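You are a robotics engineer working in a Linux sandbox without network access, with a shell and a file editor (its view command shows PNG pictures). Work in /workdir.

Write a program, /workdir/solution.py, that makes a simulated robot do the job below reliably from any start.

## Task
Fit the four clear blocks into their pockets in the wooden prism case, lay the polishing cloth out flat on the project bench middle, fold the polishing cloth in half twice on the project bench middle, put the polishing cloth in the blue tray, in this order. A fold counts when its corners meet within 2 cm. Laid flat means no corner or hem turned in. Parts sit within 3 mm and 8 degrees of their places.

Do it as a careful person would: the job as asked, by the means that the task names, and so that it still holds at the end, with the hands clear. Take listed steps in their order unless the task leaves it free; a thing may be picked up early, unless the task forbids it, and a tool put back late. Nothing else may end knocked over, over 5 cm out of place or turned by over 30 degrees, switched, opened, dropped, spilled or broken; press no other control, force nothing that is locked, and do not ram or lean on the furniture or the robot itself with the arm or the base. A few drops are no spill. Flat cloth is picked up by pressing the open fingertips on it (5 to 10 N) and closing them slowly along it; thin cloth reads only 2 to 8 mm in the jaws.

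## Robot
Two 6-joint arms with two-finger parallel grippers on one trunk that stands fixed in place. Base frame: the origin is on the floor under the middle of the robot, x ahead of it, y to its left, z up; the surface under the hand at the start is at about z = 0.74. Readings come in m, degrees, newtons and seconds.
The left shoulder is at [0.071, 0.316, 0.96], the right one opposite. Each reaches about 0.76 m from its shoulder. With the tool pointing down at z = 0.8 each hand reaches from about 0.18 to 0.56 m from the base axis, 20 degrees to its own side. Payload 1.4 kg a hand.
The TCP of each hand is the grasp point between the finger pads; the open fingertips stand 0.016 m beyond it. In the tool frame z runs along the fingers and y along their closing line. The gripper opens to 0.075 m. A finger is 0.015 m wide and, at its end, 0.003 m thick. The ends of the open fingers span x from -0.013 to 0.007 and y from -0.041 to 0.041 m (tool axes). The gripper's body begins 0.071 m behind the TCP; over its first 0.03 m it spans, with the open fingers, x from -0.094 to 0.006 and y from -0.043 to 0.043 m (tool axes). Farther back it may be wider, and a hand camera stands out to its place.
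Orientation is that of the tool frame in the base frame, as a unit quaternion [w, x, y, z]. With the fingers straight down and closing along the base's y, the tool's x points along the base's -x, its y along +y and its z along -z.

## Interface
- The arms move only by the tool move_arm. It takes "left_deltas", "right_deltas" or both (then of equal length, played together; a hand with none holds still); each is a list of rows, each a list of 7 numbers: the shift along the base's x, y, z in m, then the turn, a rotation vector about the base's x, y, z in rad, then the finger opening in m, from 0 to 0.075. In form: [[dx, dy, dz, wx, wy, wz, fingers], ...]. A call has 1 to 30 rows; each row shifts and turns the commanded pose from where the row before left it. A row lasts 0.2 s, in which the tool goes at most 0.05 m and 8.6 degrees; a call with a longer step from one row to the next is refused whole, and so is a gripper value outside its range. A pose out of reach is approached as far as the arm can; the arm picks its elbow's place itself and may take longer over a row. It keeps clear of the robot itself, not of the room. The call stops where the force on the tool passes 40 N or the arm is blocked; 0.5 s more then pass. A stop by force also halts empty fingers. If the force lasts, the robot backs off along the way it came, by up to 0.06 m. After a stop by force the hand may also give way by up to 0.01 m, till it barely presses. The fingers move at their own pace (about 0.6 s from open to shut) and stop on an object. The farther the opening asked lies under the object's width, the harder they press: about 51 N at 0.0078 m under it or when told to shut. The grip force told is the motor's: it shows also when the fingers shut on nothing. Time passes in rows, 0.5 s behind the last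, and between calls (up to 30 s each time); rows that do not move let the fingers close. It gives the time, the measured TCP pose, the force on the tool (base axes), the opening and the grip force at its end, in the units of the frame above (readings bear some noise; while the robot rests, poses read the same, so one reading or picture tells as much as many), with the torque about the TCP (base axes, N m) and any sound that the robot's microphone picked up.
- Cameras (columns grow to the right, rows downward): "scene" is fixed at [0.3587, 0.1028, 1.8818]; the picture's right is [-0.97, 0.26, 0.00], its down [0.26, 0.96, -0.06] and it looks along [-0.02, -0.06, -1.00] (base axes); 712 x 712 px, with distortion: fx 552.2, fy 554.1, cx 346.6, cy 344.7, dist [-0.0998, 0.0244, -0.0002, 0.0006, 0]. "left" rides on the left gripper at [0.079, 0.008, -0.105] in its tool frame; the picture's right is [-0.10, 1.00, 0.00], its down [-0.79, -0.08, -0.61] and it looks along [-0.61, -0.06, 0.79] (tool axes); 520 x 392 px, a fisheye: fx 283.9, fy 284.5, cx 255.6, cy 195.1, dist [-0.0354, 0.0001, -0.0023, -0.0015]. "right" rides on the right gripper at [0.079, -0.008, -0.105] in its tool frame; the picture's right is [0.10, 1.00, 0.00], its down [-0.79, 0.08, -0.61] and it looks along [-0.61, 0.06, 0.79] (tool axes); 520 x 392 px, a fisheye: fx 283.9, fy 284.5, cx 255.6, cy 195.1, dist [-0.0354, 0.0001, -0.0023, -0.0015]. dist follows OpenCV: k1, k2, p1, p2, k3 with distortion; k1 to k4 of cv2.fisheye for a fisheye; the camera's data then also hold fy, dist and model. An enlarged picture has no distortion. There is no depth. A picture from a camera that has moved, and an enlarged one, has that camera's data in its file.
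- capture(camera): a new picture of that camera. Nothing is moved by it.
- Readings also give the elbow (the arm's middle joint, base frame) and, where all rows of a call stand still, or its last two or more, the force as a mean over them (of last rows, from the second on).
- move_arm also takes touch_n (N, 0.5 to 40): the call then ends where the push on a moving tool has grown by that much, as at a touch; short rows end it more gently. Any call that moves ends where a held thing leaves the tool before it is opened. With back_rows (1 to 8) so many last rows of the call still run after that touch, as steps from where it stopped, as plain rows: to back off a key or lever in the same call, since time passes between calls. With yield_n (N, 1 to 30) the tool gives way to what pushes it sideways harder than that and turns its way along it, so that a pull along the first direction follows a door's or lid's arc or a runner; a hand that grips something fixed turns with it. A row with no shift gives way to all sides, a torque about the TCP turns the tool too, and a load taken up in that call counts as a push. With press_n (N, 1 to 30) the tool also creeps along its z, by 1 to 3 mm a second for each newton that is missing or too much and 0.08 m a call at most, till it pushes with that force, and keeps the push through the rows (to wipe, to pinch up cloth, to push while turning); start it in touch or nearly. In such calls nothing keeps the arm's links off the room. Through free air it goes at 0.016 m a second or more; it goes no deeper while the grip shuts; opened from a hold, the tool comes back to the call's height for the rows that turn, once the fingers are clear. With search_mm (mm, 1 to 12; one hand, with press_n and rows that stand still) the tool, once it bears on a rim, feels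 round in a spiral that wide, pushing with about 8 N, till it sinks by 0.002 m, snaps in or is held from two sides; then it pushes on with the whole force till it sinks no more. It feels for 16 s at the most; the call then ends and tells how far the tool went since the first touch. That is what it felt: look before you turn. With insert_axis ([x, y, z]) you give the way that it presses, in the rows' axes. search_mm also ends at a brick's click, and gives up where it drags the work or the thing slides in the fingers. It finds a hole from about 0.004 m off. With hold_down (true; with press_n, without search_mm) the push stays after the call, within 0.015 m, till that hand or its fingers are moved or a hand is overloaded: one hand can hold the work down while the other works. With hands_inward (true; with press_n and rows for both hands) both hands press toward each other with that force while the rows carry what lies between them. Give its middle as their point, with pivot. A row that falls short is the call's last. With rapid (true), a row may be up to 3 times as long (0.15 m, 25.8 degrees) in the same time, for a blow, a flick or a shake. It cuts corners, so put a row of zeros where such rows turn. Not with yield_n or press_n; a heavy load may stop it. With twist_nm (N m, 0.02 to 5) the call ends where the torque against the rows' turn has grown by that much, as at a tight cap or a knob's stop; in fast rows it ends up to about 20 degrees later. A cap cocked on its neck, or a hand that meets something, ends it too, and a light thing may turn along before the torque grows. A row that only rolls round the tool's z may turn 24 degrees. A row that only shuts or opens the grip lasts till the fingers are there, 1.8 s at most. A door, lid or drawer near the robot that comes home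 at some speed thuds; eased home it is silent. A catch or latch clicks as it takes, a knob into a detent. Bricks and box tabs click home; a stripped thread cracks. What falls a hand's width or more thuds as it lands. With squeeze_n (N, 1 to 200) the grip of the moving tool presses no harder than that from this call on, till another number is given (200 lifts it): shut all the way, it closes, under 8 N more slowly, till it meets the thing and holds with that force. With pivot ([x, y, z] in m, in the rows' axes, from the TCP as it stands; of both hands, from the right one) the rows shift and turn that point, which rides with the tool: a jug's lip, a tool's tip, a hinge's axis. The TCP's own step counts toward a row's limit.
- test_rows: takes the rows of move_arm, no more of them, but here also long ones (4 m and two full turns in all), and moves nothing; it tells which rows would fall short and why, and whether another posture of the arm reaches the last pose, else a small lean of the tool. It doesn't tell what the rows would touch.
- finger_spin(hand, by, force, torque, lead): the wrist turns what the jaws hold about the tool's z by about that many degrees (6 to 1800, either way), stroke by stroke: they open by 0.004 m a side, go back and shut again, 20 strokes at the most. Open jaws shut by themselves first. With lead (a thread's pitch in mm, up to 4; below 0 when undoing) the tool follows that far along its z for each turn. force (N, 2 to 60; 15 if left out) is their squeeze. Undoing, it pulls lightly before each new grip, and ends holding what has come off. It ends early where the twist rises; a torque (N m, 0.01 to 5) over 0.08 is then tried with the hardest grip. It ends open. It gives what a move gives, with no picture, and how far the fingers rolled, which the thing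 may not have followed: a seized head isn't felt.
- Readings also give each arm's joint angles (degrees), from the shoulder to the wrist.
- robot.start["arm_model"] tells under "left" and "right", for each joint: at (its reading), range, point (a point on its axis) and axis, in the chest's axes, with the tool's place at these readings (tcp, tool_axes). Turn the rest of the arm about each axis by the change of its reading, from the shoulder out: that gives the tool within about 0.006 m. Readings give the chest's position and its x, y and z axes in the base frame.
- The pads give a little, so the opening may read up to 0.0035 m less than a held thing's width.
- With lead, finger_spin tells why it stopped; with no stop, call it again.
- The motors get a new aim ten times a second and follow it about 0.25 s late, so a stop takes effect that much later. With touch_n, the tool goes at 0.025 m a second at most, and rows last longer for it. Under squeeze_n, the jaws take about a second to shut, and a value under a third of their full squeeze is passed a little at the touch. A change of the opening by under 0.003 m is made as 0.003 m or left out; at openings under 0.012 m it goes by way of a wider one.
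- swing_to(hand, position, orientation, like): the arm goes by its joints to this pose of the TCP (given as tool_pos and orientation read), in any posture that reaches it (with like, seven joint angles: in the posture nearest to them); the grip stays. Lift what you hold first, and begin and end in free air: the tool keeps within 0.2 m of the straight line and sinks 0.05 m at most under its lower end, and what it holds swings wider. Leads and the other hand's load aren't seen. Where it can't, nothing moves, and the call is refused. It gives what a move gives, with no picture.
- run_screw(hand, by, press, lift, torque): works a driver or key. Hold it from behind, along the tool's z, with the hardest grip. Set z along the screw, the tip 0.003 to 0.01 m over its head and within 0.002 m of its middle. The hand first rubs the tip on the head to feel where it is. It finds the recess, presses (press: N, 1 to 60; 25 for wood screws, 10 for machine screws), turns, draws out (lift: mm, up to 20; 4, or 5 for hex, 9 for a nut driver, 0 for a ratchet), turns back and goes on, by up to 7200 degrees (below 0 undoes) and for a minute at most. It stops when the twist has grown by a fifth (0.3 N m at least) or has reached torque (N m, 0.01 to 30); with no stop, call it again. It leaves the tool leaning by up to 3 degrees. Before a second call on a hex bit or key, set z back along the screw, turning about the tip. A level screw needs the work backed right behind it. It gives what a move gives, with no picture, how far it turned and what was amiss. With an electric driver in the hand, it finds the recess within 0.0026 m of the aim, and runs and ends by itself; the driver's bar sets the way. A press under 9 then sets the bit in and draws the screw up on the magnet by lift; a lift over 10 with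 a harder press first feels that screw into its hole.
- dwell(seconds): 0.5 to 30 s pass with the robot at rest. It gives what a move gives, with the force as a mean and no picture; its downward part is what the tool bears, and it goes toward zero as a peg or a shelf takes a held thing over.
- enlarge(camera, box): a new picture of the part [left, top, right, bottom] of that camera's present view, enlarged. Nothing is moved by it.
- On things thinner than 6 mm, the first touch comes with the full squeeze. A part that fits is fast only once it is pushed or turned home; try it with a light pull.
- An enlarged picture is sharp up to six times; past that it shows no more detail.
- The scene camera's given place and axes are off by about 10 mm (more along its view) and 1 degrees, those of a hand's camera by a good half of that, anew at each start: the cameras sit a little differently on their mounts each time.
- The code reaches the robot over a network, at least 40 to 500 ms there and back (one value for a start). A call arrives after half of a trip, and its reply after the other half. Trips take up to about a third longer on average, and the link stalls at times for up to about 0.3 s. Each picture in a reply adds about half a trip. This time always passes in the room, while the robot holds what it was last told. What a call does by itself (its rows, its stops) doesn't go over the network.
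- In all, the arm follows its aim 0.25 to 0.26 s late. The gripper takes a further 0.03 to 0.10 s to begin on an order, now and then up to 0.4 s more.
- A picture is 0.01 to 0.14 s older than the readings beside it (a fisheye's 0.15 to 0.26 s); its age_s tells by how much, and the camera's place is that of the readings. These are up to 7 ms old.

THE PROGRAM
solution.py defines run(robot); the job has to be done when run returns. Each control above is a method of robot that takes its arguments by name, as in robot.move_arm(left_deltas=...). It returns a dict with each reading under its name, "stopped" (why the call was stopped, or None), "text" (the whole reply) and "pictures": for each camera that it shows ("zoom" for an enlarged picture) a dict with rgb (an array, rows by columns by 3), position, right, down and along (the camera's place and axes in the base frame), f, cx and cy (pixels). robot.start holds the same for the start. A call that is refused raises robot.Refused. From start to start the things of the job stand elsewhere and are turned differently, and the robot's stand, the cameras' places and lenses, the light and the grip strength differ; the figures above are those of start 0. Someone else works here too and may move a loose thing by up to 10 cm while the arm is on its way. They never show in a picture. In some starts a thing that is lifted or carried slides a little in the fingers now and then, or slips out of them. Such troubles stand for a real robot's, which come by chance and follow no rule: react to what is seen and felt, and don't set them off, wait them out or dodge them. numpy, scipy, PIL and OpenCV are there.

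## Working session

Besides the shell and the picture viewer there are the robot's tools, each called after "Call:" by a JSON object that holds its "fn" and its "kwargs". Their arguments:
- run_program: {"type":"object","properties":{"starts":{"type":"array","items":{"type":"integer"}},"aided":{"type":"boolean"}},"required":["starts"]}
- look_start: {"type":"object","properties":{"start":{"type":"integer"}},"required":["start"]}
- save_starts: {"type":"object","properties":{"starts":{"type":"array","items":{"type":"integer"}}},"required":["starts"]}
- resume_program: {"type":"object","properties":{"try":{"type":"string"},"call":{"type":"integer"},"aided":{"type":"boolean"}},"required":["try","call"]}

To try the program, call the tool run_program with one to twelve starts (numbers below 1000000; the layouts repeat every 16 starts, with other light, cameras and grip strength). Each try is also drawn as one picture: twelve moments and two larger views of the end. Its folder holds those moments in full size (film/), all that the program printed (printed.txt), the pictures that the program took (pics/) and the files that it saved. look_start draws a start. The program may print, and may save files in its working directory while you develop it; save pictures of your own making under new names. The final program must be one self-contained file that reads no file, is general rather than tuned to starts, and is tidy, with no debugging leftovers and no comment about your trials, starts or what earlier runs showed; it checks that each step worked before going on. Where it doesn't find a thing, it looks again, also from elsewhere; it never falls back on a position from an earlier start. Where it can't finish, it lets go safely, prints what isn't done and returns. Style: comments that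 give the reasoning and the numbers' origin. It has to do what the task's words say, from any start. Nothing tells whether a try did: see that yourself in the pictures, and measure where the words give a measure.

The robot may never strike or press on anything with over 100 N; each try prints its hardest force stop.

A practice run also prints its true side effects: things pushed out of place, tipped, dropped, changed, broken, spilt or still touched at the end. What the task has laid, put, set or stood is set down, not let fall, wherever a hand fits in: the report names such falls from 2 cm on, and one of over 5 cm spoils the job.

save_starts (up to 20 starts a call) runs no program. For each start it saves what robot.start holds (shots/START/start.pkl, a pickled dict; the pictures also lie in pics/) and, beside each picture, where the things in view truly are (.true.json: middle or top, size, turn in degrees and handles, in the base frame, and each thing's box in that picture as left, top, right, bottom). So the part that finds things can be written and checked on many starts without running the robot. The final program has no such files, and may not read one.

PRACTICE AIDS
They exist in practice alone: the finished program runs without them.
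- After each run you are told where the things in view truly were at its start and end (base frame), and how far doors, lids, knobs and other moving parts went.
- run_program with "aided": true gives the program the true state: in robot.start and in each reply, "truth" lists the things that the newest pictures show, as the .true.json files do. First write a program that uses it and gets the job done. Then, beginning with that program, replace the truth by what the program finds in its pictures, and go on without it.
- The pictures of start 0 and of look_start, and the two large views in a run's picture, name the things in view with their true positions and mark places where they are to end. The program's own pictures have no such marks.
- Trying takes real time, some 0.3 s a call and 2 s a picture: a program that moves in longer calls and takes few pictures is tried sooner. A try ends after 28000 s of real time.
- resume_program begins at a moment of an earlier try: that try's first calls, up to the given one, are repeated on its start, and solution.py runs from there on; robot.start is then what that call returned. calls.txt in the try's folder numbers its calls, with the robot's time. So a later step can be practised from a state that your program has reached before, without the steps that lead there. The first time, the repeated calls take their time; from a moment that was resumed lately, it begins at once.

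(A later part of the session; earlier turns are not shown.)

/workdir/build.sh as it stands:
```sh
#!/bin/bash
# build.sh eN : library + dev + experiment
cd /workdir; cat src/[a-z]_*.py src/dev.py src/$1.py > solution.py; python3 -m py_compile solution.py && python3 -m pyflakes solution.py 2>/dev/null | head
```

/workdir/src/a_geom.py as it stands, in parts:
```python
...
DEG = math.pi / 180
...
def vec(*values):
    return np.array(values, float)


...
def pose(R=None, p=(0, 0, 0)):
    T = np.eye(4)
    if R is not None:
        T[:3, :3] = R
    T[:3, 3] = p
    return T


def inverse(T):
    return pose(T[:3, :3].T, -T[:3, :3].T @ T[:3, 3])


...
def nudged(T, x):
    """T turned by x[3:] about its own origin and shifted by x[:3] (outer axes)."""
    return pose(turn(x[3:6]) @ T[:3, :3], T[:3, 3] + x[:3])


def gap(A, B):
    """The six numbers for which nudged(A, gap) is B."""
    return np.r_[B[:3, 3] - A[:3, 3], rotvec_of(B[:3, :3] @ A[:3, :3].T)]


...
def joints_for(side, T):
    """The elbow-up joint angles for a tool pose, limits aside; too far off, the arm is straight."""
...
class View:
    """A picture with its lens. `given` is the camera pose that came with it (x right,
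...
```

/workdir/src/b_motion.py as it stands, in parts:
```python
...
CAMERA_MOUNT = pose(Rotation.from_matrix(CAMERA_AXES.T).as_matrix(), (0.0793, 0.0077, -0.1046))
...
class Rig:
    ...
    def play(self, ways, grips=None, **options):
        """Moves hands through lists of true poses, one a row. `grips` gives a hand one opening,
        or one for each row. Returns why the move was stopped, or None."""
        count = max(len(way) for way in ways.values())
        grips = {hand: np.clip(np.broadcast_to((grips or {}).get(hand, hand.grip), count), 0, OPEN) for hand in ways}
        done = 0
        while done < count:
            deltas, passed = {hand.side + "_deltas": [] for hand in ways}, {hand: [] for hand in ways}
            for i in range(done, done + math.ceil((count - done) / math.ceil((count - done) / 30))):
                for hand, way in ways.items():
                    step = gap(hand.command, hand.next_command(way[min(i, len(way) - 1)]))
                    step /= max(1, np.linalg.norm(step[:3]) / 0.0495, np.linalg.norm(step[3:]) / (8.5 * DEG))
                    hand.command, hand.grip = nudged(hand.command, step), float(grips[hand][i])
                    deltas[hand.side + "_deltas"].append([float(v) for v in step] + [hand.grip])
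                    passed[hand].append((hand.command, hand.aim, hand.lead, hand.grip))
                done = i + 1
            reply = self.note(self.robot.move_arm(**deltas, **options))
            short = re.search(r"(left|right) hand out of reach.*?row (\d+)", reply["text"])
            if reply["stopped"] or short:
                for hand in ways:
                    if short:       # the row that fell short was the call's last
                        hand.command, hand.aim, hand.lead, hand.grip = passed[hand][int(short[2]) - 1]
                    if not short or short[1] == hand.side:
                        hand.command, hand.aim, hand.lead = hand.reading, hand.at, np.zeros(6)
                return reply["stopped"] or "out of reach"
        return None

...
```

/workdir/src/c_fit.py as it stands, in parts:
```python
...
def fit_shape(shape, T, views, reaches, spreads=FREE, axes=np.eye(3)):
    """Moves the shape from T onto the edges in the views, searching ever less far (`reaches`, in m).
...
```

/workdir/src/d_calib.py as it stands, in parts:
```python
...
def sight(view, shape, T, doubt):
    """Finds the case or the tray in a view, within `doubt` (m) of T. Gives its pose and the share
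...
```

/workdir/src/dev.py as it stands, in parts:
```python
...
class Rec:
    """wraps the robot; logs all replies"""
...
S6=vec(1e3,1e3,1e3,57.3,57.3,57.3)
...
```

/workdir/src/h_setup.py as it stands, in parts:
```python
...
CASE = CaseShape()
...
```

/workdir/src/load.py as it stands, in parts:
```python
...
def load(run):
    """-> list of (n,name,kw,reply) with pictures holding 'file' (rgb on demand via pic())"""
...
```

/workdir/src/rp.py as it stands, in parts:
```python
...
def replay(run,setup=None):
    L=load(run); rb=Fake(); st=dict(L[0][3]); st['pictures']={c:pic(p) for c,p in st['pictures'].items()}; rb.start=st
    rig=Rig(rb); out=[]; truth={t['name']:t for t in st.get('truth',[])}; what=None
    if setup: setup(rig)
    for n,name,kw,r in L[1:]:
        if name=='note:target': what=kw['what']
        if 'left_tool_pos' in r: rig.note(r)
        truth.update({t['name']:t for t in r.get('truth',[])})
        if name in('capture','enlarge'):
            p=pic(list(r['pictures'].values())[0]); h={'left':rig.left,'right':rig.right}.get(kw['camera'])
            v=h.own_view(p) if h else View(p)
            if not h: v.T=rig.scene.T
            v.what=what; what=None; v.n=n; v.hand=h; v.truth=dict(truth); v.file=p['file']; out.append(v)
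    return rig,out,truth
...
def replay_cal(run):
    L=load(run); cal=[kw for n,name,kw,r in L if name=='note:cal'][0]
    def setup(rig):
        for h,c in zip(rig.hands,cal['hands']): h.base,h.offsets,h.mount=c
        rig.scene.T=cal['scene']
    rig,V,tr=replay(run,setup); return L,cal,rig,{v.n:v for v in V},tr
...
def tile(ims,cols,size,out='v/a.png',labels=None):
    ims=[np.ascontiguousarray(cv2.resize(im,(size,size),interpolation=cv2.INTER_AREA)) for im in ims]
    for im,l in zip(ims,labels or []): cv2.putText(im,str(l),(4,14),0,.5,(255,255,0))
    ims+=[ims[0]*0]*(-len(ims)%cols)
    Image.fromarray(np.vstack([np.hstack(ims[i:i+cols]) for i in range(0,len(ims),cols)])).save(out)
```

```bash
cd /workdir && tail -12 runs/009_start9/log.txt | cut -c1-150; echo; grep -v "^find\|spot\|calib" runs/009_start0/log.txt | sed 's/np.float64//g; s/array//g' | cut -c1-130 | head -48; echo; for s in 2 3 7 12; do grep -h " in \[\|rocked\|inspect\|draw\|hardest [4-9i]" runs/009_start$s/log.txt | sed -E 's/([0-9]\.[0-9])[0-9]+/\1/g; s/  +/ /g' | cut -c1-90; done
```

```text
Traceback (most recent call last):
  File "solution.py", line 1766, in run
    place.get_ready(); log('ready',robot.n,robot.last.get('t'),_tm.time()-robot.t0)
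    ~~~~~~~~~~~~~~~^^
  File "solution.py", line 1343, in get_ready
    sightings += self.study(shape, visits)
                 ~~~~~~~~~~^^^^^^^^^^^^^^^
  File "solution.py", line 1336, in study
    raise Trouble(f"the {THING_NAMES[shape]} can't be made out")
<run_path>.Trouble: the tray can't be made out

end 28 85.09758949279785

ready 47 None 166.24213194847107
stock ['triangle', 'half-round', 'oblong', 'round'] [([0.35  , 0.3998, 0.76  ]), ([0.2783, 0.5194, 0.76  ]), ([0.4489, 0.3708, 0.7
hardest 1.1664000000000012
options [('triangle', 1.8, True), ('half-round', 7.3, False), ('oblong', 2.7, True), ('round', 0.7, True)]
73 hover round 0.05 [  5.0075  10.805    0.0003   0.0027   0.0053 -19.4349]
stock ['round'] [([0.555 , 0.5187, 0.76  ])]
hardest 1.1664000000000012
options [('triangle', 1.8, True), ('half-round', 7.3, False), ('oblong', 2.7, True), ('round', 0.3, True)]
85 hover round 0.01 [ 0.0204  2.6158  0.0056 -0.0063 -0.0019  0.4029]
stock ['round'] [([0.5549, 0.5186, 0.76  ])]
hardest 1.1664000000000012
options [('triangle', 1.8, True), ('half-round', 7.3, False), ('oblong', 2.7, True), ('round', 0.3, True)]
97 hover round 0.61 [ 0.1968  0.3679 -0.0584 -0.1804  0.0227 -3.3528]
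99 down [0.3668 0.627  2.8812 0.0524 0.01   0.125 ]
100 gripped 0.0361 0.0373
102 in hand 0.63 [ 2.6971 -0.544   0.7238  1.0573 -3.57    9.6339]
103 case 0.84 [-0.2099  0.509  -0.7156 -0.0561  0.0407 -0.1319]
105 low [-1.8839 -0.7749 -2.7577  0.0327  0.154   0.0488]
106 in [ 3.9869 -1.7352  0.2966  0.7175 -0.53    0.285 ] [ 1.7  0.9 -0.2] [-0.1438 -0.9896  0.    ]
hardest 1.1664000000000012
options [('triangle', 1.8, True), ('half-round', 7.3, False), ('oblong', 2.7, True)]
111 hover triangle 0.34 [  4.5766  23.5339  -0.012   -0.0498   0.0085 -21.9383]
stock ['triangle'] [([0.3496, 0.4002, 0.76  ])]
hardest 1.1664000000000012
options [('half-round', 7.3, False), ('oblong', 2.7, True), ('triangle', 1.8, True)]
123 hover triangle 0.73 [ 0.006   0.6444 -0.006  -0.0426 -0.1614 -0.2904]
125 down [-0.2518 -0.9521  0.7555 -0.0354  0.3436  0.1333]
126 gripped 0.0437 0.045
128 in hand 0.74 [ 0.0299  0.2015 -0.5568 -0.248   2.726   1.0489]
129 case 0.15 [ 2.9779  2.1074 -0.7497  0.002   0.0036  2.2406]
stock ['triangle'] [([0.4197, 0.2702, 0.76  ])]
hardest 1.1664000000000012
options [('half-round', 7.3, False), ('oblong', 2.7, True), ('triangle', 1.9, True)]
142 hover triangle 0.73 [ 0.5982  0.7773 -0.0133 -0.164  -0.1973 -0.3671]
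144 down [-0.0551  0.3107 -1.1739  0.0825  0.2763 -0.0553]
145 gripped 0.0437 0.045
147 in hand 0.78 [ 0.0656  0.2154 -0.3577 -0.5934  2.2109  0.868 ]
148 case 0.17 [ 5.1936  1.1738  0.7731 -0.0024 -0.0098  1.3924]
stock ['triangle'] [([0.46  , 0.2684, 0.76  ])]
hardest 1.1664000000000012
options [('half-round', 7.3, False), ('oblong', 2.7, True), ('triangle', 1.7, True)]
161 hover triangle 0.73 [ 0.179  -0.0526 -0.0197  0.0156 -0.2043 -0.1371]
163 down [-0.2079 -0.3878 -0.3952  0.0558  0.5494 -0.0011]
164 gripped 0.0437 0.045
166 in hand 0.89 [ 0.3693  0.255  -5.6974 -0.0223  3.0544  1.4143]
167 case 0.37 [24.5962 -6.3529 -7.9634 -0.0573  0.0441  0.4634]
stock ['triangle'] [([0.4515, 0.2688, 0.76  ])]
hardest 1.1664000000000012

83 in [ 3.6 0.1 -0.9 0.0 0.6 -0.0] [1.7 1.7 0.1] [ 0.9 -0.2 0. ]
97 in [-1.8 -1.4 -0.6 -0.0 0.0 0.0] [-1.6 -2.1 0. ] [-0.8 -0.4 0. ]
129 in [-1.2 1.7 -1.6 -0.2 -0.2 0.0] [2.1 1.2 4.6] [-0.5 0.8 0. ]
160 in [-0.7 -0.4 -1.4 0.2 -0.2 0.2] [-2.9 -3. -0.5] [-0.6 -0.7 0. ]
 inspect case 1.0 [-0.6 -4.4 -0.9 -0.5 0.1 -0.1]
 inspect case 0.8 [-0.5 2.9 0.3 0.3 -0.3 0.0]
 inspect triangle 0.9 [ 0.1 -0.1 0.1 -0.0 -0.1 -0.1]
 inspect half-round 1.0 [-0.2 0.7 0.2 -0.3 0.2 1.4]
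 inspect oblong 0.8 [ 0.1 0.4 -0.4 0.7 -0.0 -0.4]
 inspect round 1.0 [ 0.3 -0.1 0.2 -0.2 0.5 0.8]
87 in [ 0.5 -0.1 0.4 0.1 0.7 -0.0] [ 0.7 -0.1 2.1] [ 0.9 -0.2 0. ]
101 in [-1.1 1.0 -0.6 0.1 -0.1 -0.4 ] [-3.2 -1.2 -0.2] [-0.6 -0.7 0. ]
115 in [ 0.7 -0.4 0.9 0.1 0.7 -0.1] [2. 0.8 0.7] [ 0.9 -0.1 0. ]
150 in [ 0.2 0.2 8.5 -1.6 -0.9 0.0] [-1.5 -0.4 7.3] [-0.5 0.8 0. ]
151 rocked [-0.0 2.7 3.5 0.0 -0.3 0.2 ] [-0.3 -0.6 -0.7]
157 in [-1.5 0.1 -0.5 0.0 -0.1 -0.3 ] [-1.4 -1.3 1. ] [-0.8 -0.5 0. ]
 inspect case 0.9 [ 0.0 -0.0 -0.1 -0.1 -0.0 0.4]
 inspect case 0.9 [-1.3 -0.0 0.2 -0.2 -0.2 0.1]
 inspect triangle 0.9 [-0.2 -0.5 -0.3 0.4 -0.2 0.9]
 inspect half-round 0.9 [-0.0 -0.1 0.0 -0.2 -0.0 0.2]
 inspect oblong 1.0 [-0.0 -0.1 -1.0 -0.0 -0.1 -0.2]
 inspect round 0.9 [-0.1 0.5 0.1 -0.6 0.1 0.8]
81 in [-1.8 -0.1 -0.4 -0.2 -0.6 -0.1] [-3.5 -1.1 1.2] [-0.9 0.3 0. ]
95 in [-1.2 -1.3 8.3 -0.8 -0.3 -0.2] [-2.3 -0.1 4.2] [-0.3 0.9 0. ]
96 rocked [ 0.2 0.8 7.0 -0.0 -1.1 -0.2] [ 0.8 -0.7 -0.1]
122 in [ 0.6 2.3 -0.7 -0.4 -0.1 -0.0] [-0.6 -0.3 1.3] [-0.3 0.9 0. ]
136 in [ 1.6 0.2 -0.0 0.7 -0.2 -0.0] [ 0.3 0.9 -0.1] [ 0.7 -0.7 0. ]
167 in [ 2.9 1.3 9.1 0.2 -1.1 -0.2] [ 0. -1.2 2.8] [-0.9 0.3 0. ]
168 rocked [ 2.4 2.3 12.8 0.6 -1.1 -0.1] [-2.7 -1.7 -0.2]
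174 in [-0.4 0.2 -0.7 -0.2 -0.0 -0.0] [-3. -1.4 0.4] [-0.9 -0.1 0. ]
 inspect case 0.9 [-13.9 -4.8 -10.4 -0.1 1.2 0.6 ]
 inspect case 0.9 [10.4 3.2 0.3 0.4 0.6 -0.0]
 inspect triangle 0.9 [-1.0 0.4 -0.4 -0.7 -0.5 -0.3]
 inspect half-round 0.9 [ 0.3 0.3 -0.1 0.3 0.0 -0.3 ]
 inspect oblong 0.9 [ 0.3 0.1 -0.8 -0.0 -0.0 0.1 ]
 inspect round 0.9 [-0.3 -0.4 -0.6 0.4 -0.4 0.0]
82 in [ 1.3 1.8 -0.7 -0.1 0.2 0.1] [ 0.9 -0.2 0.4] [0.7 0.6 0. ]
96 in [-1.7 -0.8 1.2 0.3 -0.3 -0.1 ] [-2.8 -0.5 1.3] [-0.9 -0.3 0. ]
110 in [ 1.8 -0.4 9.3 -1.1 -0.7 -0.2] [-2.1 0.1 6.4] [-0.3 0.9 0. ]
111 rocked [ 5.1 2.4 9.9 -0.2 -1.5 -0.1] [3.1 0.1 2.3]
117 in [ 1.3 -0.8 10.2 -0.0 -0.8 -0.0] [-2.2 -0.9 3.7] [-0.9 -0.3 0. ]
118 rocked [ 4.5 -0.0 10.2 0.3 -1.6 -0.1] [ 0.7 -0.5 0.5]
124 in [ 0.8 -0.1 0.2 0.7 0.3 -0.0] [-1.3 0. -0.8] [ 0.3 -0.9 0. ]
138 in [-2.1 1.1 0.2 -0.3 -0.4 -0.0 ] [-2.3 -1.9 0.6] [-0.9 0.3 0. ]
 inspect case 0.9 [-0.7 1.0 -0.0 0.1 -0.0 0.4]
 inspect case 0.9 [-0.4 -0.3 0.3 0.1 0.3 0.0]
 inspect triangle 0.9 [ 0.4 0.2 0.0 -1.0 -0.3 -1.0]
 inspect half-round 0.8 [-0.5 0.1 -0.4 -0.2 -0.2 0.4]
 inspect oblong 0.9 [ 0.5 -0.6 -0.8 -0.5 -0.0 -0.1]
 inspect round 0.9 [-0.1 -0.4 -0.7 0.4 -0.2 -0.0]
```

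```bash
cd /workdir && head -8 runs/009_start9/log.txt | cut -c1-150; grep calib runs/009_start{0,7}/log.txt | cut -c1-150; cat > src/t23.py <<'EOF'
from rp import *
for s in (0,7,12):
    L=load(f'runs/009_start{s}'); last=None; o=[]; mount=None
    for n,name,kw,r in L:
        if name in('capture','enlarge') and kw['camera']=='left':
            p=dict(list(r['pictures'].values())[0]); p['rgb']=np.zeros((2,2,3)); v=View(p)
            w,x,y,z=last['left_orientation']; T=pose(Rotation.from_quat([x,y,z,w]).as_matrix(),last['left_tool_pos'])
            M=inverse(T)@v.given
            if mount is None: mount=M; print(list(r.keys()),r['text'][:200])
            e=gap(mount,M)*S6
            if np.linalg.norm(e[:3])>0.5: o.append((n,e[:3].round(1).tolist(),last['stopped'],'reach' in last['text']))
        if 'left_tool_pos' in r and name!='capture': last=r
        if r.get('stopped') or 'out of reach' in r.get('text',''): print('  stop',n,name,str(r['stopped'])[:80],re.findall(r'.*out of reach.*',r['text'])[:1])
    print(s,o)
L,cal,rig,V,tr=replay_cal('runs/009_start0')
ims=[V[n].rgb for n in (73,85,97,111,123,129,148,167)]; tile(ims,4,400,labels=(73,85,97,111,123,129,148,167))
EOF
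python3 src/t23.py | cut -c1-400
```

```text
find tray [ 0.2838 -0.1388  0.7445] 0.5091892121175221 0.88268156424581
find tray [ 0.4648 -0.0104  0.7934] 7.6247026914432094 0.02197802197802198
Traceback (most recent call last):
  File "solution.py", line 1766, in run
    place.get_ready(); log('ready',robot.n,robot.last.get('t'),_tm.time()-robot.t0)
    ~~~~~~~~~~~~~~~^^
  File "solution.py", line 1343, in get_ready
    sightings += self.study(shape, visits)
runs/009_start0/log.txt:calibrated 10 [0.1 0.6 1.2 0.7 0.8 1.3 0.1 0.2 0.3 0.3]
runs/009_start0/log.txt:calibrated 18 [0.2 0.6 1.2 0.7 0.7 1.3 0.2 0.6 0.5 0.8 0.4 1.2 0.3 1.1 1.1 0.5 1.1 0.6]
runs/009_start7/log.txt:calibrated 10 [0.1 0.3 0.5 0.3 0.4 0.3 0.2 0.8 0.3 0.5]
runs/009_start7/log.txt:calibrated 18 [0.1 0.3 0.5 0.3 0.4 0.4 0.2 2.6 0.9 0.9 0.2 0.4 1.2 0.4 0.2 0.6 0.4 0.7]
['stopped', 'text', 'taken', 'truth', 'pictures'] taken
  stop 109 move_arm stopped in row 9 (left hand): the arm was blocked; the commanded pose is now the []
  stop 130 move_arm stopped in row 13 (left hand): the held thing left the tool; the commanded pose  []
0 [(20, [-0.1, -0.1, 1.1], None, False), (22, [0.2, 0.5, 0.2], None, False), (30, [0.3, -0.1, 0.5], None, False), (32, [-0.7, -0.0, 0.6], None, False), (34, [0.7, 0.4, 0.4], None, False), (36, [0.6, 0.4, 0.3], None, False), (38, [1.7, 0.9, 0.5], None, False), (40, [-0.1, 1.2, 0.7], None, False), (42, [-1.1, 1.2, 0.1], None, False), (57, [0.2, 1.1, 0.3], None, False), (59, [-0.0, 1.1, 0.3], None, F
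  stop 6 move_arm None ['right hand out of reach, approached as far as the arm can: row 12 (row 12: the arm would meet the other arm; short by 0.004 m and 2.0 degrees)']
  stop 14 move_arm None ['right hand out of reach, approached as far as the arm can: row 13 (row 13: the arm would meet the other arm; short by 0.004 m and 1.0 degrees)']
['stopped', 'text', 'taken', 'truth', 'pictures'] taken
7 [(20, [0.6, -1.1, 1.0], None, False), (22, [1.6, -0.1, 1.2], None, False), (30, [0.6, -1.1, 0.7], None, False), (32, [0.0, -1.0, 0.6], None, False), (34, [1.9, -0.5, 0.8], None, False), (36, [0.8, -0.4, 0.0], None, False), (38, [1.5, 0.3, 0.2], None, False), (40, [0.8, 0.9, 0.9], None, False), (42, [1.5, 0.7, 0.5], None, False), (54, [1.2, -0.9, 0.9], None, False), (56, [1.6, -0.9, 0.8], None, F
  stop 7 move_arm None ['right hand out of reach, approached as far as the arm can: row 8 (row 8: the arm would meet the other arm; short by 0.009 m and 3.0 degrees)']
  stop 9 move_arm None ['right hand out of reach, approached as far as the arm can: row 1 (row 1: the arm would meet the other arm; short by 0.019 m and 6.0 degrees)']
  stop 13 move_arm None ['right hand out of reach, approached as far as the arm can: row 5 (row 5: the arm would meet the other arm; short by 0.021 m and 6.0 degrees)']
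  stop 15 move_arm None ['right hand out of reach, approached as far as the arm can: row 4 (row 4: the arm would meet the other arm; short by 0.01 m and 4.0 degrees)']
['stopped', 'text', 'taken', 'truth', 'pictures'] taken
12 [(21, [0.6, -1.0, 0.9], None, False), (23, [1.2, -1.2, 0.4], None, False), (31, [0.5, 0.2, 0.5], None, False), (33, [0.2, -0.7, -0.1], None, False), (35, [0.5, -1.4, 0.1], None, False), (37, [1.6, -1.2, 0.0], None, False), (39, [1.4, -0.2, 0.6], None, False), (41, [1.6, -0.6, 0.5], None, False), (43, [1.6, -0.7, -0.0], None, False), (55, [0.1, -0.6, -0.3], None, False), (57, [1.1, -1.3, 0.4], N
```

View /workdir/v/a.png

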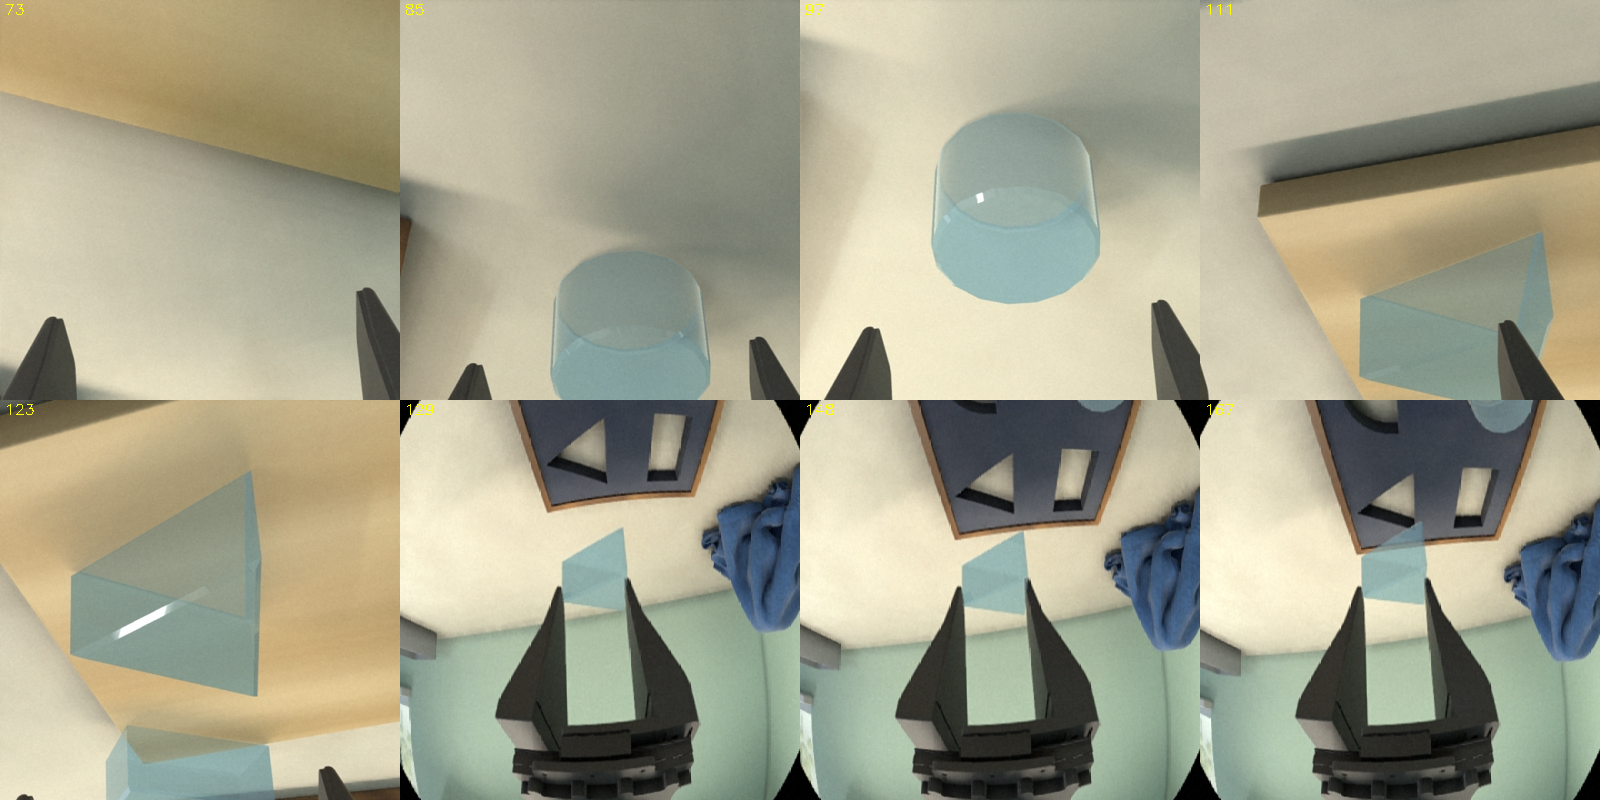

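```bash
cd /workdir && grep "^find" runs/009_start0/log.txt | head -12; cat > src/t23.py <<'EOF'
from rp import *
for s in (0,7):
    L=load(f'runs/009_start{s}'); last=None; o=[]; rows=[]
    for n,name,kw,r in L:
        if name in('capture','enlarge') and kw['camera']=='left':
            p=dict(list(r['pictures'].values())[0]); p['rgb']=np.zeros((2,2,3)); v=View(p)
            w,x,y,z=last['left_orientation']; T=pose(Rotation.from_quat([x,y,z,w]).as_matrix(),last['left_tool_pos'])
            q=joints_for('left',T)/DEG; ja=np.delete(last['left_joint angles'],2)
            rows.append((n,name,inverse(T)@v.given,(q-ja),last['left_joint angles']))
        if 'left_tool_pos' in r and name!='capture': last=r
    M=np.median([m[:3,3] for n,name,m,*_ in rows],0)
    print(s,M,[(n,((m[:3,3]-M)*1e3).round(1).tolist()) for n,name,m,*_ in rows if np.linalg.norm(m[:3,3]-M)>0.0015])
    print([(n,d.round(1).tolist(),ja) for n,name,m,d,ja in rows if np.abs(d).max()>1.0][:6])
L=load('runs/009_start0')
for n,name,kw,r in L:
    if n in (107,108,109,110,127,130) and name=='move_arm': print(n,r['left_tool_pos'],r['left_joint angles'],r['left_force'],np.array(kw['left_deltas'])[:,:3].sum(0).round(3),len(kw['left_deltas']))
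EOF
python3 src/t23.py | cut -c1-900
```

```text
find tray [ 0.4613 -0.2413  0.7313] 84.08458543636493 0.9423076923076923
find tray [ 0.4613 -0.2413  0.7313] 84.08264440715236 0.9461538461538461
find case [0.6177 0.3791 0.7465] 172.1323082678033 0.9594594594594594
find case [0.6177 0.3791 0.7465] 172.1327014032469 0.9648648648648649
find board [0.3796 0.441  0.7399] 89.74024008215524 0.9404761904761905
0 [ 0.0797  0.0081 -0.1047] [(38, [1.5, 0.1, 0.3]), (85, [3.4, 0.2, 1.8]), (111, [2.3, -1.2, -0.0]), (128, [2.1, -0.1, 3.2]), (129, [2.8, 0.2, 5.8]), (147, [-2.8, 0.1, -1.4]), (148, [-2.4, 0.1, -1.3]), (166, [-2.1, 0.6, -1.2]), (167, [-1.9, 0.5, -1.1]), (185, [-3.4, 0.4, -0.6]), (186, [-4.1, 0.5, -0.0]), (204, [-3.6, 0.5, -1.4]), (205, [-3.2, 0.5, -1.0]), (223, [-3.7, 0.2, -1.3]), (224, [-2.1, 0.3, 1.0]), (261, [-3.2, 0.2, -1.5]), (262, [-3.4, 0.2, -1.7]), (299, [1.8, 0.1, 2.9]), (300, [0.1, 0.7, 3.8]), (318, [-4.2, 0.8, -1.7]), (319, [-4.3, 0.9, -1.3]), (337, [-3.4, 0.8, -1.5]), (338, [-3.8, 0.6, -1.4])]
[]
7 [ 0.0799  0.0079 -0.1047] [(18, [-1.6, 0.2, -0.6]), (32, [-1.6, -0.8, -0.0]), (67, [-1.3, -1.4, 0.4]), (91, [-1.5, -1.1, -1.0]), (92, [-1.6, -1.0, -1.0]), (108, [-1.5, -0.9, 0.7]), (133, [-3.4, 0.5, -1.5])]
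[]
107 [0.573, 0.4148, 0.7789] [-12.8, 73.3, 0.0, 33.4, 63.2, 84.9, -17.2] [0.2, 0.0, -0.5] [0. 0. 0.] 2
108 [0.5629, 0.4128, 0.8014] [-12.9, 76.5, 0.0, 21.9, 74.6, 84.9, -17.2] [3.3, 0.8, -0.1] [0.001 0.001 0.04 ] 5
109 [0.3277, 0.38, 0.8695] [-20.9, -5.3, 0.0, 136.9, 24.8, 76.1, -26.2] [-0.5, -0.7, -1.1] [-0.24  -0.036  0.065] 9
110 [0.3238, 0.3798, 0.8174] [-21.5, 4.1, 0.0, 141.3, 14.1, 75.6, -26.6] [-1.1, -0.3, 0.2] [-0.    -0.    -0.056] 4
127 [0.6393, 0.3327, 0.809] [-4.1, 72.6, 0.0, 29.5, 54.4, 84.7, -9.2] [1.5, 0.7, -0.9] [ 0.317 -0.045  0.036] 18
130 [0.4385, 0.2635, 0.7784] [4.1, 27.3, 0.0, 122.0, 5.7, 84.3, -9.8] [-0.3, -0.1, 0.0] [-0.205 -0.071 -0.042] 15
```

View /workdir/runs/009_start9/film.png

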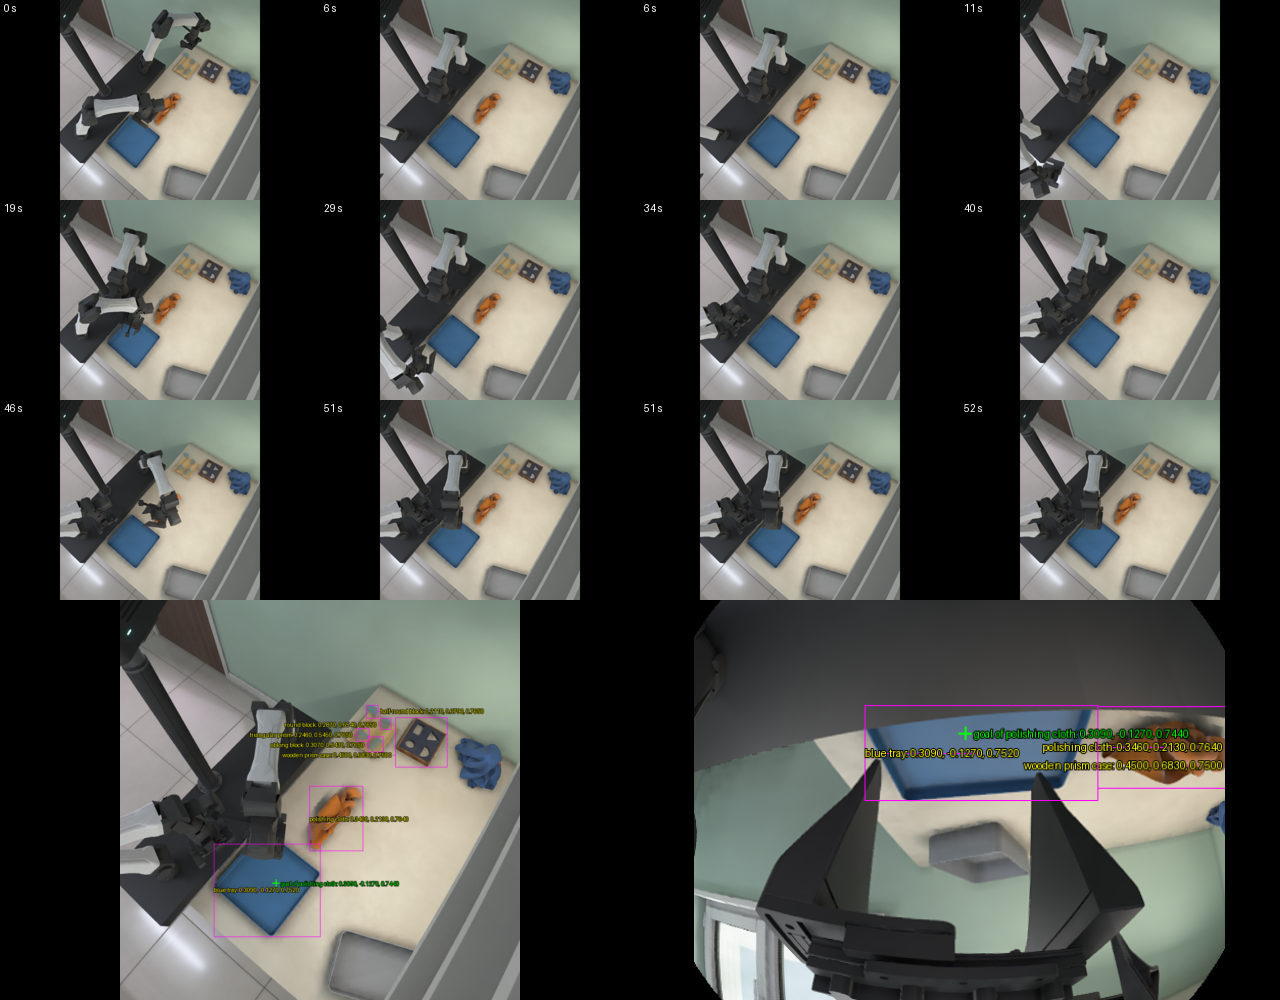

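```bash
cd /workdir && cat > src/t23.py <<'EOF'
from rp import *
L,cal,rig,V,tr=replay_cal('runs/009_start0'); C=cal['things']['case']; R={}; last=None
for n,name,kw,r in L:
    if name=='move_arm': last=r
    R[n]=last
CASE.filled={'round'}
for n in (103,129,148,167,186,205,224,243,262,281,300):
    v=V.get(n)
    if v is None: continue
    T,q=sight(v,CASE,C,0.1); cam=C@inverse(T)@v.T
    print(n,round(q,2),'cam err',(gap(v.T,cam)*S6).round(1),R[n]['left_tool_pos'],R[n]['left_joint angles'],list(L[[i for i,x in enumerate(L) if x[0]==n and x[1]=='capture'][0]][3]['pictures'].values())[0].get('age_s'))
for n,name,kw,r in L:
    if n in (127,146,108,109): print(n,np.array(kw['left_deltas'])[-8:].round(3) if 'left_deltas' in kw else '',r.get('text','')[:8])
EOF
python3 src/t23.py | cut -c1-200
```

```text
103 0.74 cam err [-0.2 -1.6  0.5  0.2 -0.2  0.1] [0.569, 0.4112, 0.8148] [-12.4, 62.7, 0.0, 46.1, 57.4, 87.8, -7.5] 0.183
129 0.18 cam err [-133.9  -83.7   -4.6   -0.5   -1.1  -13.4] [0.6393, 0.3327, 0.809] [-4.1, 72.6, 0.0, 29.5, 54.4, 84.7, -9.2] 0.179
148 0.97 cam err [ 9.3  0.9 10.8  0.4 -3.1 -0.1] [0.639, 0.3351, 0.8099] [-4.3, 69.6, 0.0, 35.5, 50.4, 84.8, -9.3] 0.21
167 0.92 cam err [ 4.   1.1  5.5  0.2 -1.6 -0. ] [0.6389, 0.3362, 0.8113] [-4.4, 69.6, 0.0, 35.2, 50.7, 84.8, -9.3] 0.19
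186 0.15 cam err [-113.8  -84.1  -13.7   -2.4   -1.9  -10.7] [0.6335, 0.3348, 0.8011] [-4.3, 71.8, 0.0, 32.6, 53.2, 84.9, -9.0] 0.191
205 0.2 cam err [-206.2 -101.6   25.7    3.6   -0.8  -14.8] [0.6383, 0.335, 0.8049] [-4.3, 71.0, 0.0, 33.6, 51.6, 84.9, -8.9] 0.187
224 0.96 cam err [12.5  1.  13.1  0.4 -4.1  0.1] [0.6374, 0.336, 0.8063] [-4.3, 70.5, 0.0, 34.2, 51.4, 85.0, -8.9] 0.19
243 0.96 cam err [ 6.2  1.   7.6  0.3 -2.3 -0.1] [0.6427, 0.3345, 0.8125] [-4.2, 70.7, 0.0, 32.9, 51.4, 85.0, -8.8] 0.186
262 0.21 cam err [-217.2 -101.3   28.8    2.9    0.2  -14.9] [0.641, 0.3344, 0.814] [-4.2, 69.4, 0.0, 35.0, 50.5, 84.8, -9.2] 0.179
281 0.95 cam err [ 7.8  1.5  9.7  0.2 -2.8 -0. ] [0.6437, 0.3347, 0.8106] [-4.1, 71.2, 0.0, 32.3, 51.4, 85.2, -8.8] 0.199
300 0.14 cam err [-141.8  -63.    -3.3   -2.6   -1.6  -19. ] [0.6376, 0.334, 0.8044] [-4.0, 72.6, 0.0, 30.4, 53.9, 85.4, -9.2] 0.184
108 [[ 0.001  0.     0.02  -0.    -0.     0.     0.044]
 [ 0.     0.     0.02  -0.    -0.     0.     0.044]
 [ 0.     0.     0.     0.     0.     0.     0.044]
 [ 0.     0.     0.     0.     0.     0.     0.044]
 [ 0.     0.     0.     0.     0.     0.     0.044]] t: 245.4
109 [[-0.035 -0.004  0.008 -0.007 -0.038 -0.007  0.061]
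 [-0.035 -0.004  0.008 -0.006 -0.039 -0.007  0.061]
 [-0.034 -0.005  0.008 -0.004 -0.039 -0.008  0.061]
 [-0.034 -0.006  0.008 -0.002 -0.039 -0.008  0.061]
 [-0.033 -0.006  0.008 -0.    -0.04  -0.009  0.061]
 [-0.021 -0.004  0.005  0.001 -0.025 -0.006  0.061]
 [-0.01  -0.002  0.002 -0.001 -0.007 -0.002  0.061]
 [-0.004 -0.001  0.    -0.002  0.    -0.001  0.061]] t: 256.4
127 [[ 0.024 -0.005 -0.     0.002  0.     0.003  0.036]
 [ 0.024 -0.005 -0.     0.002 -0.     0.003  0.036]
 [ 0.024 -0.006 -0.     0.001 -0.     0.003  0.036]
 [ 0.024 -0.007 -0.     0.001 -0.001  0.003  0.036]
 [ 0.024 -0.008 -0.     0.001 -0.001  0.003  0.036]
 [ 0.015 -0.005 -0.     0.001 -0.001  0.002  0.036]
 [ 0.007 -0.002 -0.     0.    -0.     0.001  0.036]
 [ 0.002 -0.001 -0.     0.    -0.     0.     0.036]] t: 293.2
146 [[ 0.024  0.007 -0.     0.005  0.001  0.057  0.036]
 [ 0.024  0.007 -0.     0.004 -0.     0.058  0.036]
 [ 0.024  0.008 -0.     0.004 -0.001  0.058  0.036]
 [ 0.024  0.009 -0.     0.003 -0.002  0.058  0.036]
 [ 0.024  0.009 -0.     0.003 -0.003  0.058  0.036]
 [ 0.015  0.006 -0.     0.001 -0.003  0.036  0.036]
 [ 0.007  0.003 -0.     0.001 -0.001  0.016  0.036]
 [ 0.002  0.001 -0.     0.    -0.     0.006  0.036]] t: 338.7
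```

```bash
cd /workdir && cat > src/t23.py <<'EOF'
from rp import *
for s,ns in ((0,(73,85,97,103,111,123,128,129,147,148,166,167,223,224,242,243,280,281)),(7,range(175,183))):
    L,cal,rig,V,tr=replay_cal(f'runs/009_start{s}'); last=None
    for n,name,kw,r in L:
        if name=='move_arm': last=r
        if n in ns and name in('capture','enlarge') and kw['camera']=='left':
            w,x,y,z=last['left_orientation']; T=pose(Rotation.from_quat([x,y,z,w]).as_matrix(),last['left_tool_pos'])
            p=list(r['pictures'].values())[0]
            print(s,n,name,(gap(T@CAMERA_MOUNT,V[n].given)*S6).round(1),p.get('age_s'),last['left_joint angles'],last['left_force'])
EOF
python3 src/t23.py | cut -c1-200; grep -n "^2[01][0-9] \|^14[5-9] " runs/009_start0/calls.txt | head -0; sed -n 126,131p runs/009_start0/calls.txt | cut -c1-200
```

```text
0 73 enlarge [-0.6  0.4 -0.1 -0.1  0.  -0. ] 0.198 [-18.7, 61.9, 0.0, 50.0, 73.9, 100.3, 6.9] [-0.5, -0.6, 0.2]
0 85 enlarge [-3.2 -0.8 -2.6 -0.3  0.9  0. ] 0.179 [-23.5, 64.1, 0.0, 44.8, 56.2, 90.1, -0.1] [-2.6, -0.6, -1.2]
0 97 enlarge [-0.4  0.9  0.2  0.1 -0.1 -0.1] 0.196 [-23.4, 64.8, 0.0, 44.5, 57.0, 90.3, 0.1] [-2.9, -1.6, 0.4]
0 103 capture [-0.8  0.1 -0.  -0.1  0.1  0. ] 0.183 [-12.4, 62.7, 0.0, 46.1, 57.4, 87.8, -7.5] [3.7, 0.7, 0.4]
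0 111 enlarge [-2.6 -0.5 -1.  -0.2  0.4  0. ] 0.191 [-21.5, 4.1, 0.0, 141.3, 14.1, 75.6, -26.6] [-1.1, -0.3, 0.2]
0 123 enlarge [-0.5  0.2  0.1 -0.1  0.1 -0. ] 0.184 [-21.4, 3.6, 0.0, 140.5, 13.7, 75.6, -26.4] [-0.5, 0.4, 0.4]
0 128 enlarge [-1.   0.3 -3.8 -0.1  0.6  0.1] 0.19 [-4.1, 72.6, 0.0, 29.5, 54.4, 84.7, -9.2] [1.5, 0.7, -0.9]
0 129 capture [-0.5  0.5 -6.5 -0.2  0.6  0.1] 0.179 [-4.1, 72.6, 0.0, 29.5, 54.4, 84.7, -9.2] [1.5, 0.7, -0.9]
0 147 enlarge [ 1.6  0.4  2.4  0.1 -0.8 -0. ] 0.189 [-4.3, 69.6, 0.0, 35.5, 50.4, 84.8, -9.3] [0.1, 0.2, -0.6]
0 148 capture [ 1.3  0.4  2.1  0.1 -0.7 -0. ] 0.21 [-4.3, 69.6, 0.0, 35.5, 50.4, 84.8, -9.3] [0.1, 0.2, -0.6]
0 166 enlarge [ 1.1  0.9  1.9 -0.1 -0.6 -0. ] 0.194 [-4.4, 69.6, 0.0, 35.2, 50.7, 84.8, -9.3] [-0.2, -0.8, -0.3]
0 167 capture [ 0.9  0.8  1.8 -0.1 -0.6 -0. ] 0.19 [-4.4, 69.6, 0.0, 35.2, 50.7, 84.8, -9.3] [-0.2, -0.8, -0.3]
0 223 enlarge [ 2.4  0.4  2.6  0.1 -1.   0.1] 0.192 [-4.3, 70.5, 0.0, 34.2, 51.4, 85.0, -8.9] [0.7, 0.4, 0.4]
0 224 capture [ 1.9  0.5 -0.1  0.1 -0.8  0.1] 0.19 [-4.3, 70.5, 0.0, 34.2, 51.4, 85.0, -8.9] [0.7, 0.4, 0.4]
0 242 enlarge [-0.   0.4  0.2 -0.  -0.2 -0. ] 0.207 [-4.2, 70.7, 0.0, 32.9, 51.4, 85.0, -8.8] [3.3, 0.3, 0.1]
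0 243 capture [-0.1  0.5  0.1 -0.  -0.2 -0. ] 0.186 [-4.2, 70.7, 0.0, 32.9, 51.4, 85.0, -8.8] [3.3, 0.3, 0.1]
0 280 enlarge [ 0.6  0.6  0.9 -0.1 -0.4  0.1] 0.191 [-4.1, 71.2, 0.0, 32.3, 51.4, 85.2, -8.8] [1.4, 0.4, -1.1]
0 281 capture [-0.6  0.6 -0.2 -0.1 -0.   0. ] 0.199 [-4.1, 71.2, 0.0, 32.3, 51.4, 85.2, -8.8] [1.4, 0.4, -1.1]
7 178 enlarge [-0.6 -0.8  0.1  0.  -0.1 -0.3] 0.212 [-19.5, 33.1, 0.0, 83.8, 34.3, 94.0, -1.0] [1.5, 0.9, 0.6]
7 180 enlarge [-1.1 -1.  -0.1 -0.  -0.  -0. ] 0.218 [-8.2, 52.8, 0.0, 50.9, 67.3, 121.4, 105.8] [-2.8, -0.1, -1.1]
126 288.8 s move_arm
127 293.2 s move_arm
128 293.4 s enlarge
129 293.7 s capture
130 297.4 s move_arm
131 298.5 s move_arm
```

```bash
cd /workdir && cat > src/e7.py <<'EOF'
def run(robot):
    robot=Rec(robot)
    for i in range(8): robot.capture(camera='left')
    for d in (0.5,0.5,1,1,2,4):
        robot.dwell(seconds=d); robot.capture(camera='left'); robot.capture(camera='left')
EOF
./build.sh e7
```

```text
(no output)
```

Call:
{"fn": "resume_program", "kwargs": {"try": "runs/009_start0", "call": 127, "aided": true}}

```text
start 0: the program ran to its end; ended at 311 s after 26 calls; force stops 0; side effects: pc prism is still touched; picture: runs/010_start0/film.png
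truly, at the start (base frame, m): wooden prism case middle [0.608, 0.378, 0.75], turned 172.0 degrees; triangular prism middle [0.346, 0.395, 0.765], turned -70.0 degrees; half-round block middle [0.266, 0.523, 0.754], turned -86.0 degrees; oblong block middle [0.436, 0.367, 0.765], turned -126.0 degrees; round block middle [0.458, 0.475, 0.759], turned -96.0 degrees; polishing cloth middle [0.446, 0.063, 0.764], its own corners [[0.435, 0.18, 0.741], [0.477, 0.101, 0.741], [0.435, -0.082, 0.741], [0.411, 0.116, 0.776]], 17% lying open; cloth tray top [0.451, -0.242, 0.744], turned -96.0 degrees; prism board middle [0.369, 0.438, 0.746], turned -90.0 degrees; blue tray middle [0.451, -0.242, 0.752], turned -96.0 degrees
truly, at the end (base frame, m): wooden prism case middle [0.608, 0.378, 0.75], turned 172.0 degrees; triangular prism middle [0.643, 0.345, 0.781], turned -67.0 degrees; half-round block middle [0.266, 0.523, 0.754], turned -86.0 degrees; oblong block middle [0.436, 0.367, 0.765], turned -126.0 degrees; round block middle [0.571, 0.417, 0.761], turned -128.0 degrees; polishing cloth middle [0.446, 0.063, 0.764], its own corners [[0.435, 0.18, 0.741], [0.477, 0.101, 0.741], [0.435, -0.082, 0.741], [0.411, 0.116, 0.776]], 17% lying open; cloth tray top [0.451, -0.242, 0.744], turned -96.0 degrees; prism board middle [0.369, 0.438, 0.746], turned -90.0 degrees; blue t-shirt middle [0.789, 0.586, 0.775], its own corners (two of the hem, then the upper outer ends) [[0.708, 0.59, 0.742], [0.784, 0.608, 0.741], [0.805, 0.487, 0.741], [0.728, 0.659, 0.743]], the middle of its top edge [0.881, 0.533, 0.742], 17% lying open
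```

```bash
cd /workdir && cat > src/t24.py <<'EOF'
from rp import *
L0,cal,rig,V,tr=replay_cal('runs/009_start0'); C=cal['things']['case']; CASE.filled={'round'}; H=rig.left
L=load('runs/010_start0'); T=sight(V[148],CASE,C,0.1)[0]; prev=C@inverse(T)@V[148].T; first=None
for n,name,kw,r in L[1:]:
    if name=='dwell': print('dwell',kw,r['text'][:8],r['left_tool_pos'],r['left_joint angles'],r['left_force']); continue
    v=View(pic(r['pictures']['left'])); v.blind=V[148].blind; best=(None,0)
    for k in range(-8,9,2):
        v.T=nudged(prev,np.r_[k*0.003,0,k*0.0032,0,-k*DEG,0]); T,q=fit_shape(CASE,C,[v],(0.008,0.005,0.003,0.0015),vec(0.03,0.03,0.02,0.06,0.06,0.2))
        if q>best[1]: best=(C@inverse(T)@v.T,q)
    if first is None: first=v.given
    print(n,round(best[1],2),(gap(V[148].T,best[0])*S6).round(1),'given',(gap(first,v.given)*S6).round(1))
EOF
python3 src/t24.py; awk '{printf "%s ", $2}' runs/010_start0/calls.txt | tail -c 200
```

```text
1 0.98 [19.7  2.  24.2  0.5 -4.8  0.1] given [0. 0. 0. 0. 0. 0.]
2 0.97 [21.1  2.1 21.6  0.6 -5.3  0.1] given [ 0.3  0.4 -2.9 -0.   0.1  0. ]
3 0.98 [18.6  2.1 15.9  0.5 -4.7  0.1] given [ 0.9 -0.1 -2.9 -0.  -0.1 -0. ]
4 0.98 [14.7  1.8 11.   0.4 -3.5  0.1] given [ 1.1 -0.1 -3.  -0.  -0.2 -0. ]
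5 0.93 [10.   1.5  6.   0.3 -2.2  0.1] given [ 1.2 -0.1 -3.1 -0.  -0.2 -0. ]
6 0.87 [ 4.6  1.   0.5  0.2 -0.7  0.1] given [ 1.4  0.2 -3.  -0.  -0.2 -0. ]
7 0.77 [-0.2  0.4 -4.2  0.2  0.6  0.1] given [ 0.5 -0.1 -4.1 -0.   0.1 -0. ]
8 0.71 [-4.7 -0.1 -8.3  0.2  1.7  0.1] given [ 0.2 -0.1 -4.5 -0.   0.2 -0. ]
dwell {'seconds': 0.5} t: 296.3 [0.6381, 0.3326, 0.7995] [-4.0, 73.7, 0.0, 29.2, 54.2, 84.7, -9.2] [3.0, -0.4, -0.9]
10 0.72 [-4.8 -0.1 -8.4  0.1  1.8  0.1] given [ 0.2 -0.2 -4.5 -0.   0.2 -0. ]
11 0.69 [-4.9 -0.1 -8.4  0.1  1.8  0.1] given [ 0.2 -0.2 -4.5 -0.   0.2 -0. ]
dwell {'seconds': 0.5} t: 298.0 [0.6381, 0.3325, 0.7996] [-4.0, 73.7, 0.0, 29.3, 54.1, 84.7, -9.2] [2.9, 1.1, -0.3]
13 0.7 [-4.9 -0.2 -8.4  0.1  1.8  0.1] given [ 0.2 -0.3 -4.4 -0.   0.2 -0. ]
14 0.68 [-5.  -0.3 -8.4  0.1  1.8  0.1] given [ 0.2 -0.3 -4.4 -0.   0.2 -0. ]
dwell {'seconds': 1} t: 300.2 [0.638, 0.3324, 0.7997] [-4.0, 73.7, 0.0, 29.3, 54.1, 84.7, -9.2] [2.8, 1.1, -0.3]
16 0.71 [-4.9 -0.2 -8.2  0.1  1.8  0.1] given [ 0.2 -0.4 -4.4 -0.   0.2 -0. ]
17 0.68 [-5.  -0.3 -8.3  0.1  1.8  0.1] given [ 0.2 -0.4 -4.4 -0.   0.2 -0. ]
dwell {'seconds': 1} t: 302.3 [0.638, 0.3323, 0.7997] [-4.0, 73.6, 0.0, 29.3, 54.1, 84.7, -9.2] [2.4, 0.0, -1.5]
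19 0.69 [-5.  -0.3 -8.2  0.1  1.8  0.1] given [ 0.1 -0.5 -4.3 -0.   0.2 -0. ]
20 0.7 [-5.  -0.5 -8.1  0.1  1.8  0.1] given [ 0.1 -0.5 -4.3 -0.   0.2 -0. ]
dwell {'seconds': 2} t: 305.6 [0.638, 0.3322, 0.7999] [-4.0, 73.6, 0.0, 29.4, 54.1, 84.7, -9.2] [2.4, -0.8, -0.9]
22 0.69 [-5.  -0.7 -8.1  0.1  1.8  0.1] given [ 0.1 -0.6 -4.2 -0.   0.2 -0. ]
23 0.69 [-5.1 -0.6 -8.   0.1  1.8  0.1] given [ 0.1 -0.6 -4.1 -0.   0.2 -0. ]
dwell {'seconds': 4} t: 310.8 [0.6381, 0.3319, 0.8] [-4.0, 73.5, 0.0, 29.5, 54.1, 84.7, -9.2] [3.0, 0.8, 0.2]
25 0.69 [-5.2 -0.9 -8.   0.1  1.8  0.1] given [ 0.  -0.6 -3.8 -0.   0.2 -0.1]
26 0.68 [-5.2 -0.7 -7.8  0.1  1.8  0. ] given [ 0.  -0.6 -3.8 -0.   0.2 -0.1]
2 282.2 283.7 283.9 285.5 286.9 288.8 293.2 293.4 293.6 293.9 294.1 294.4 294.6 294.9 295.1 296.3 296.5 296.7 298.0 298.2 298.4 300.2 300.3 300.6 302.3 302.6 302.9 305.6 305.8 306.0 310.8 310.9 311.2 
```

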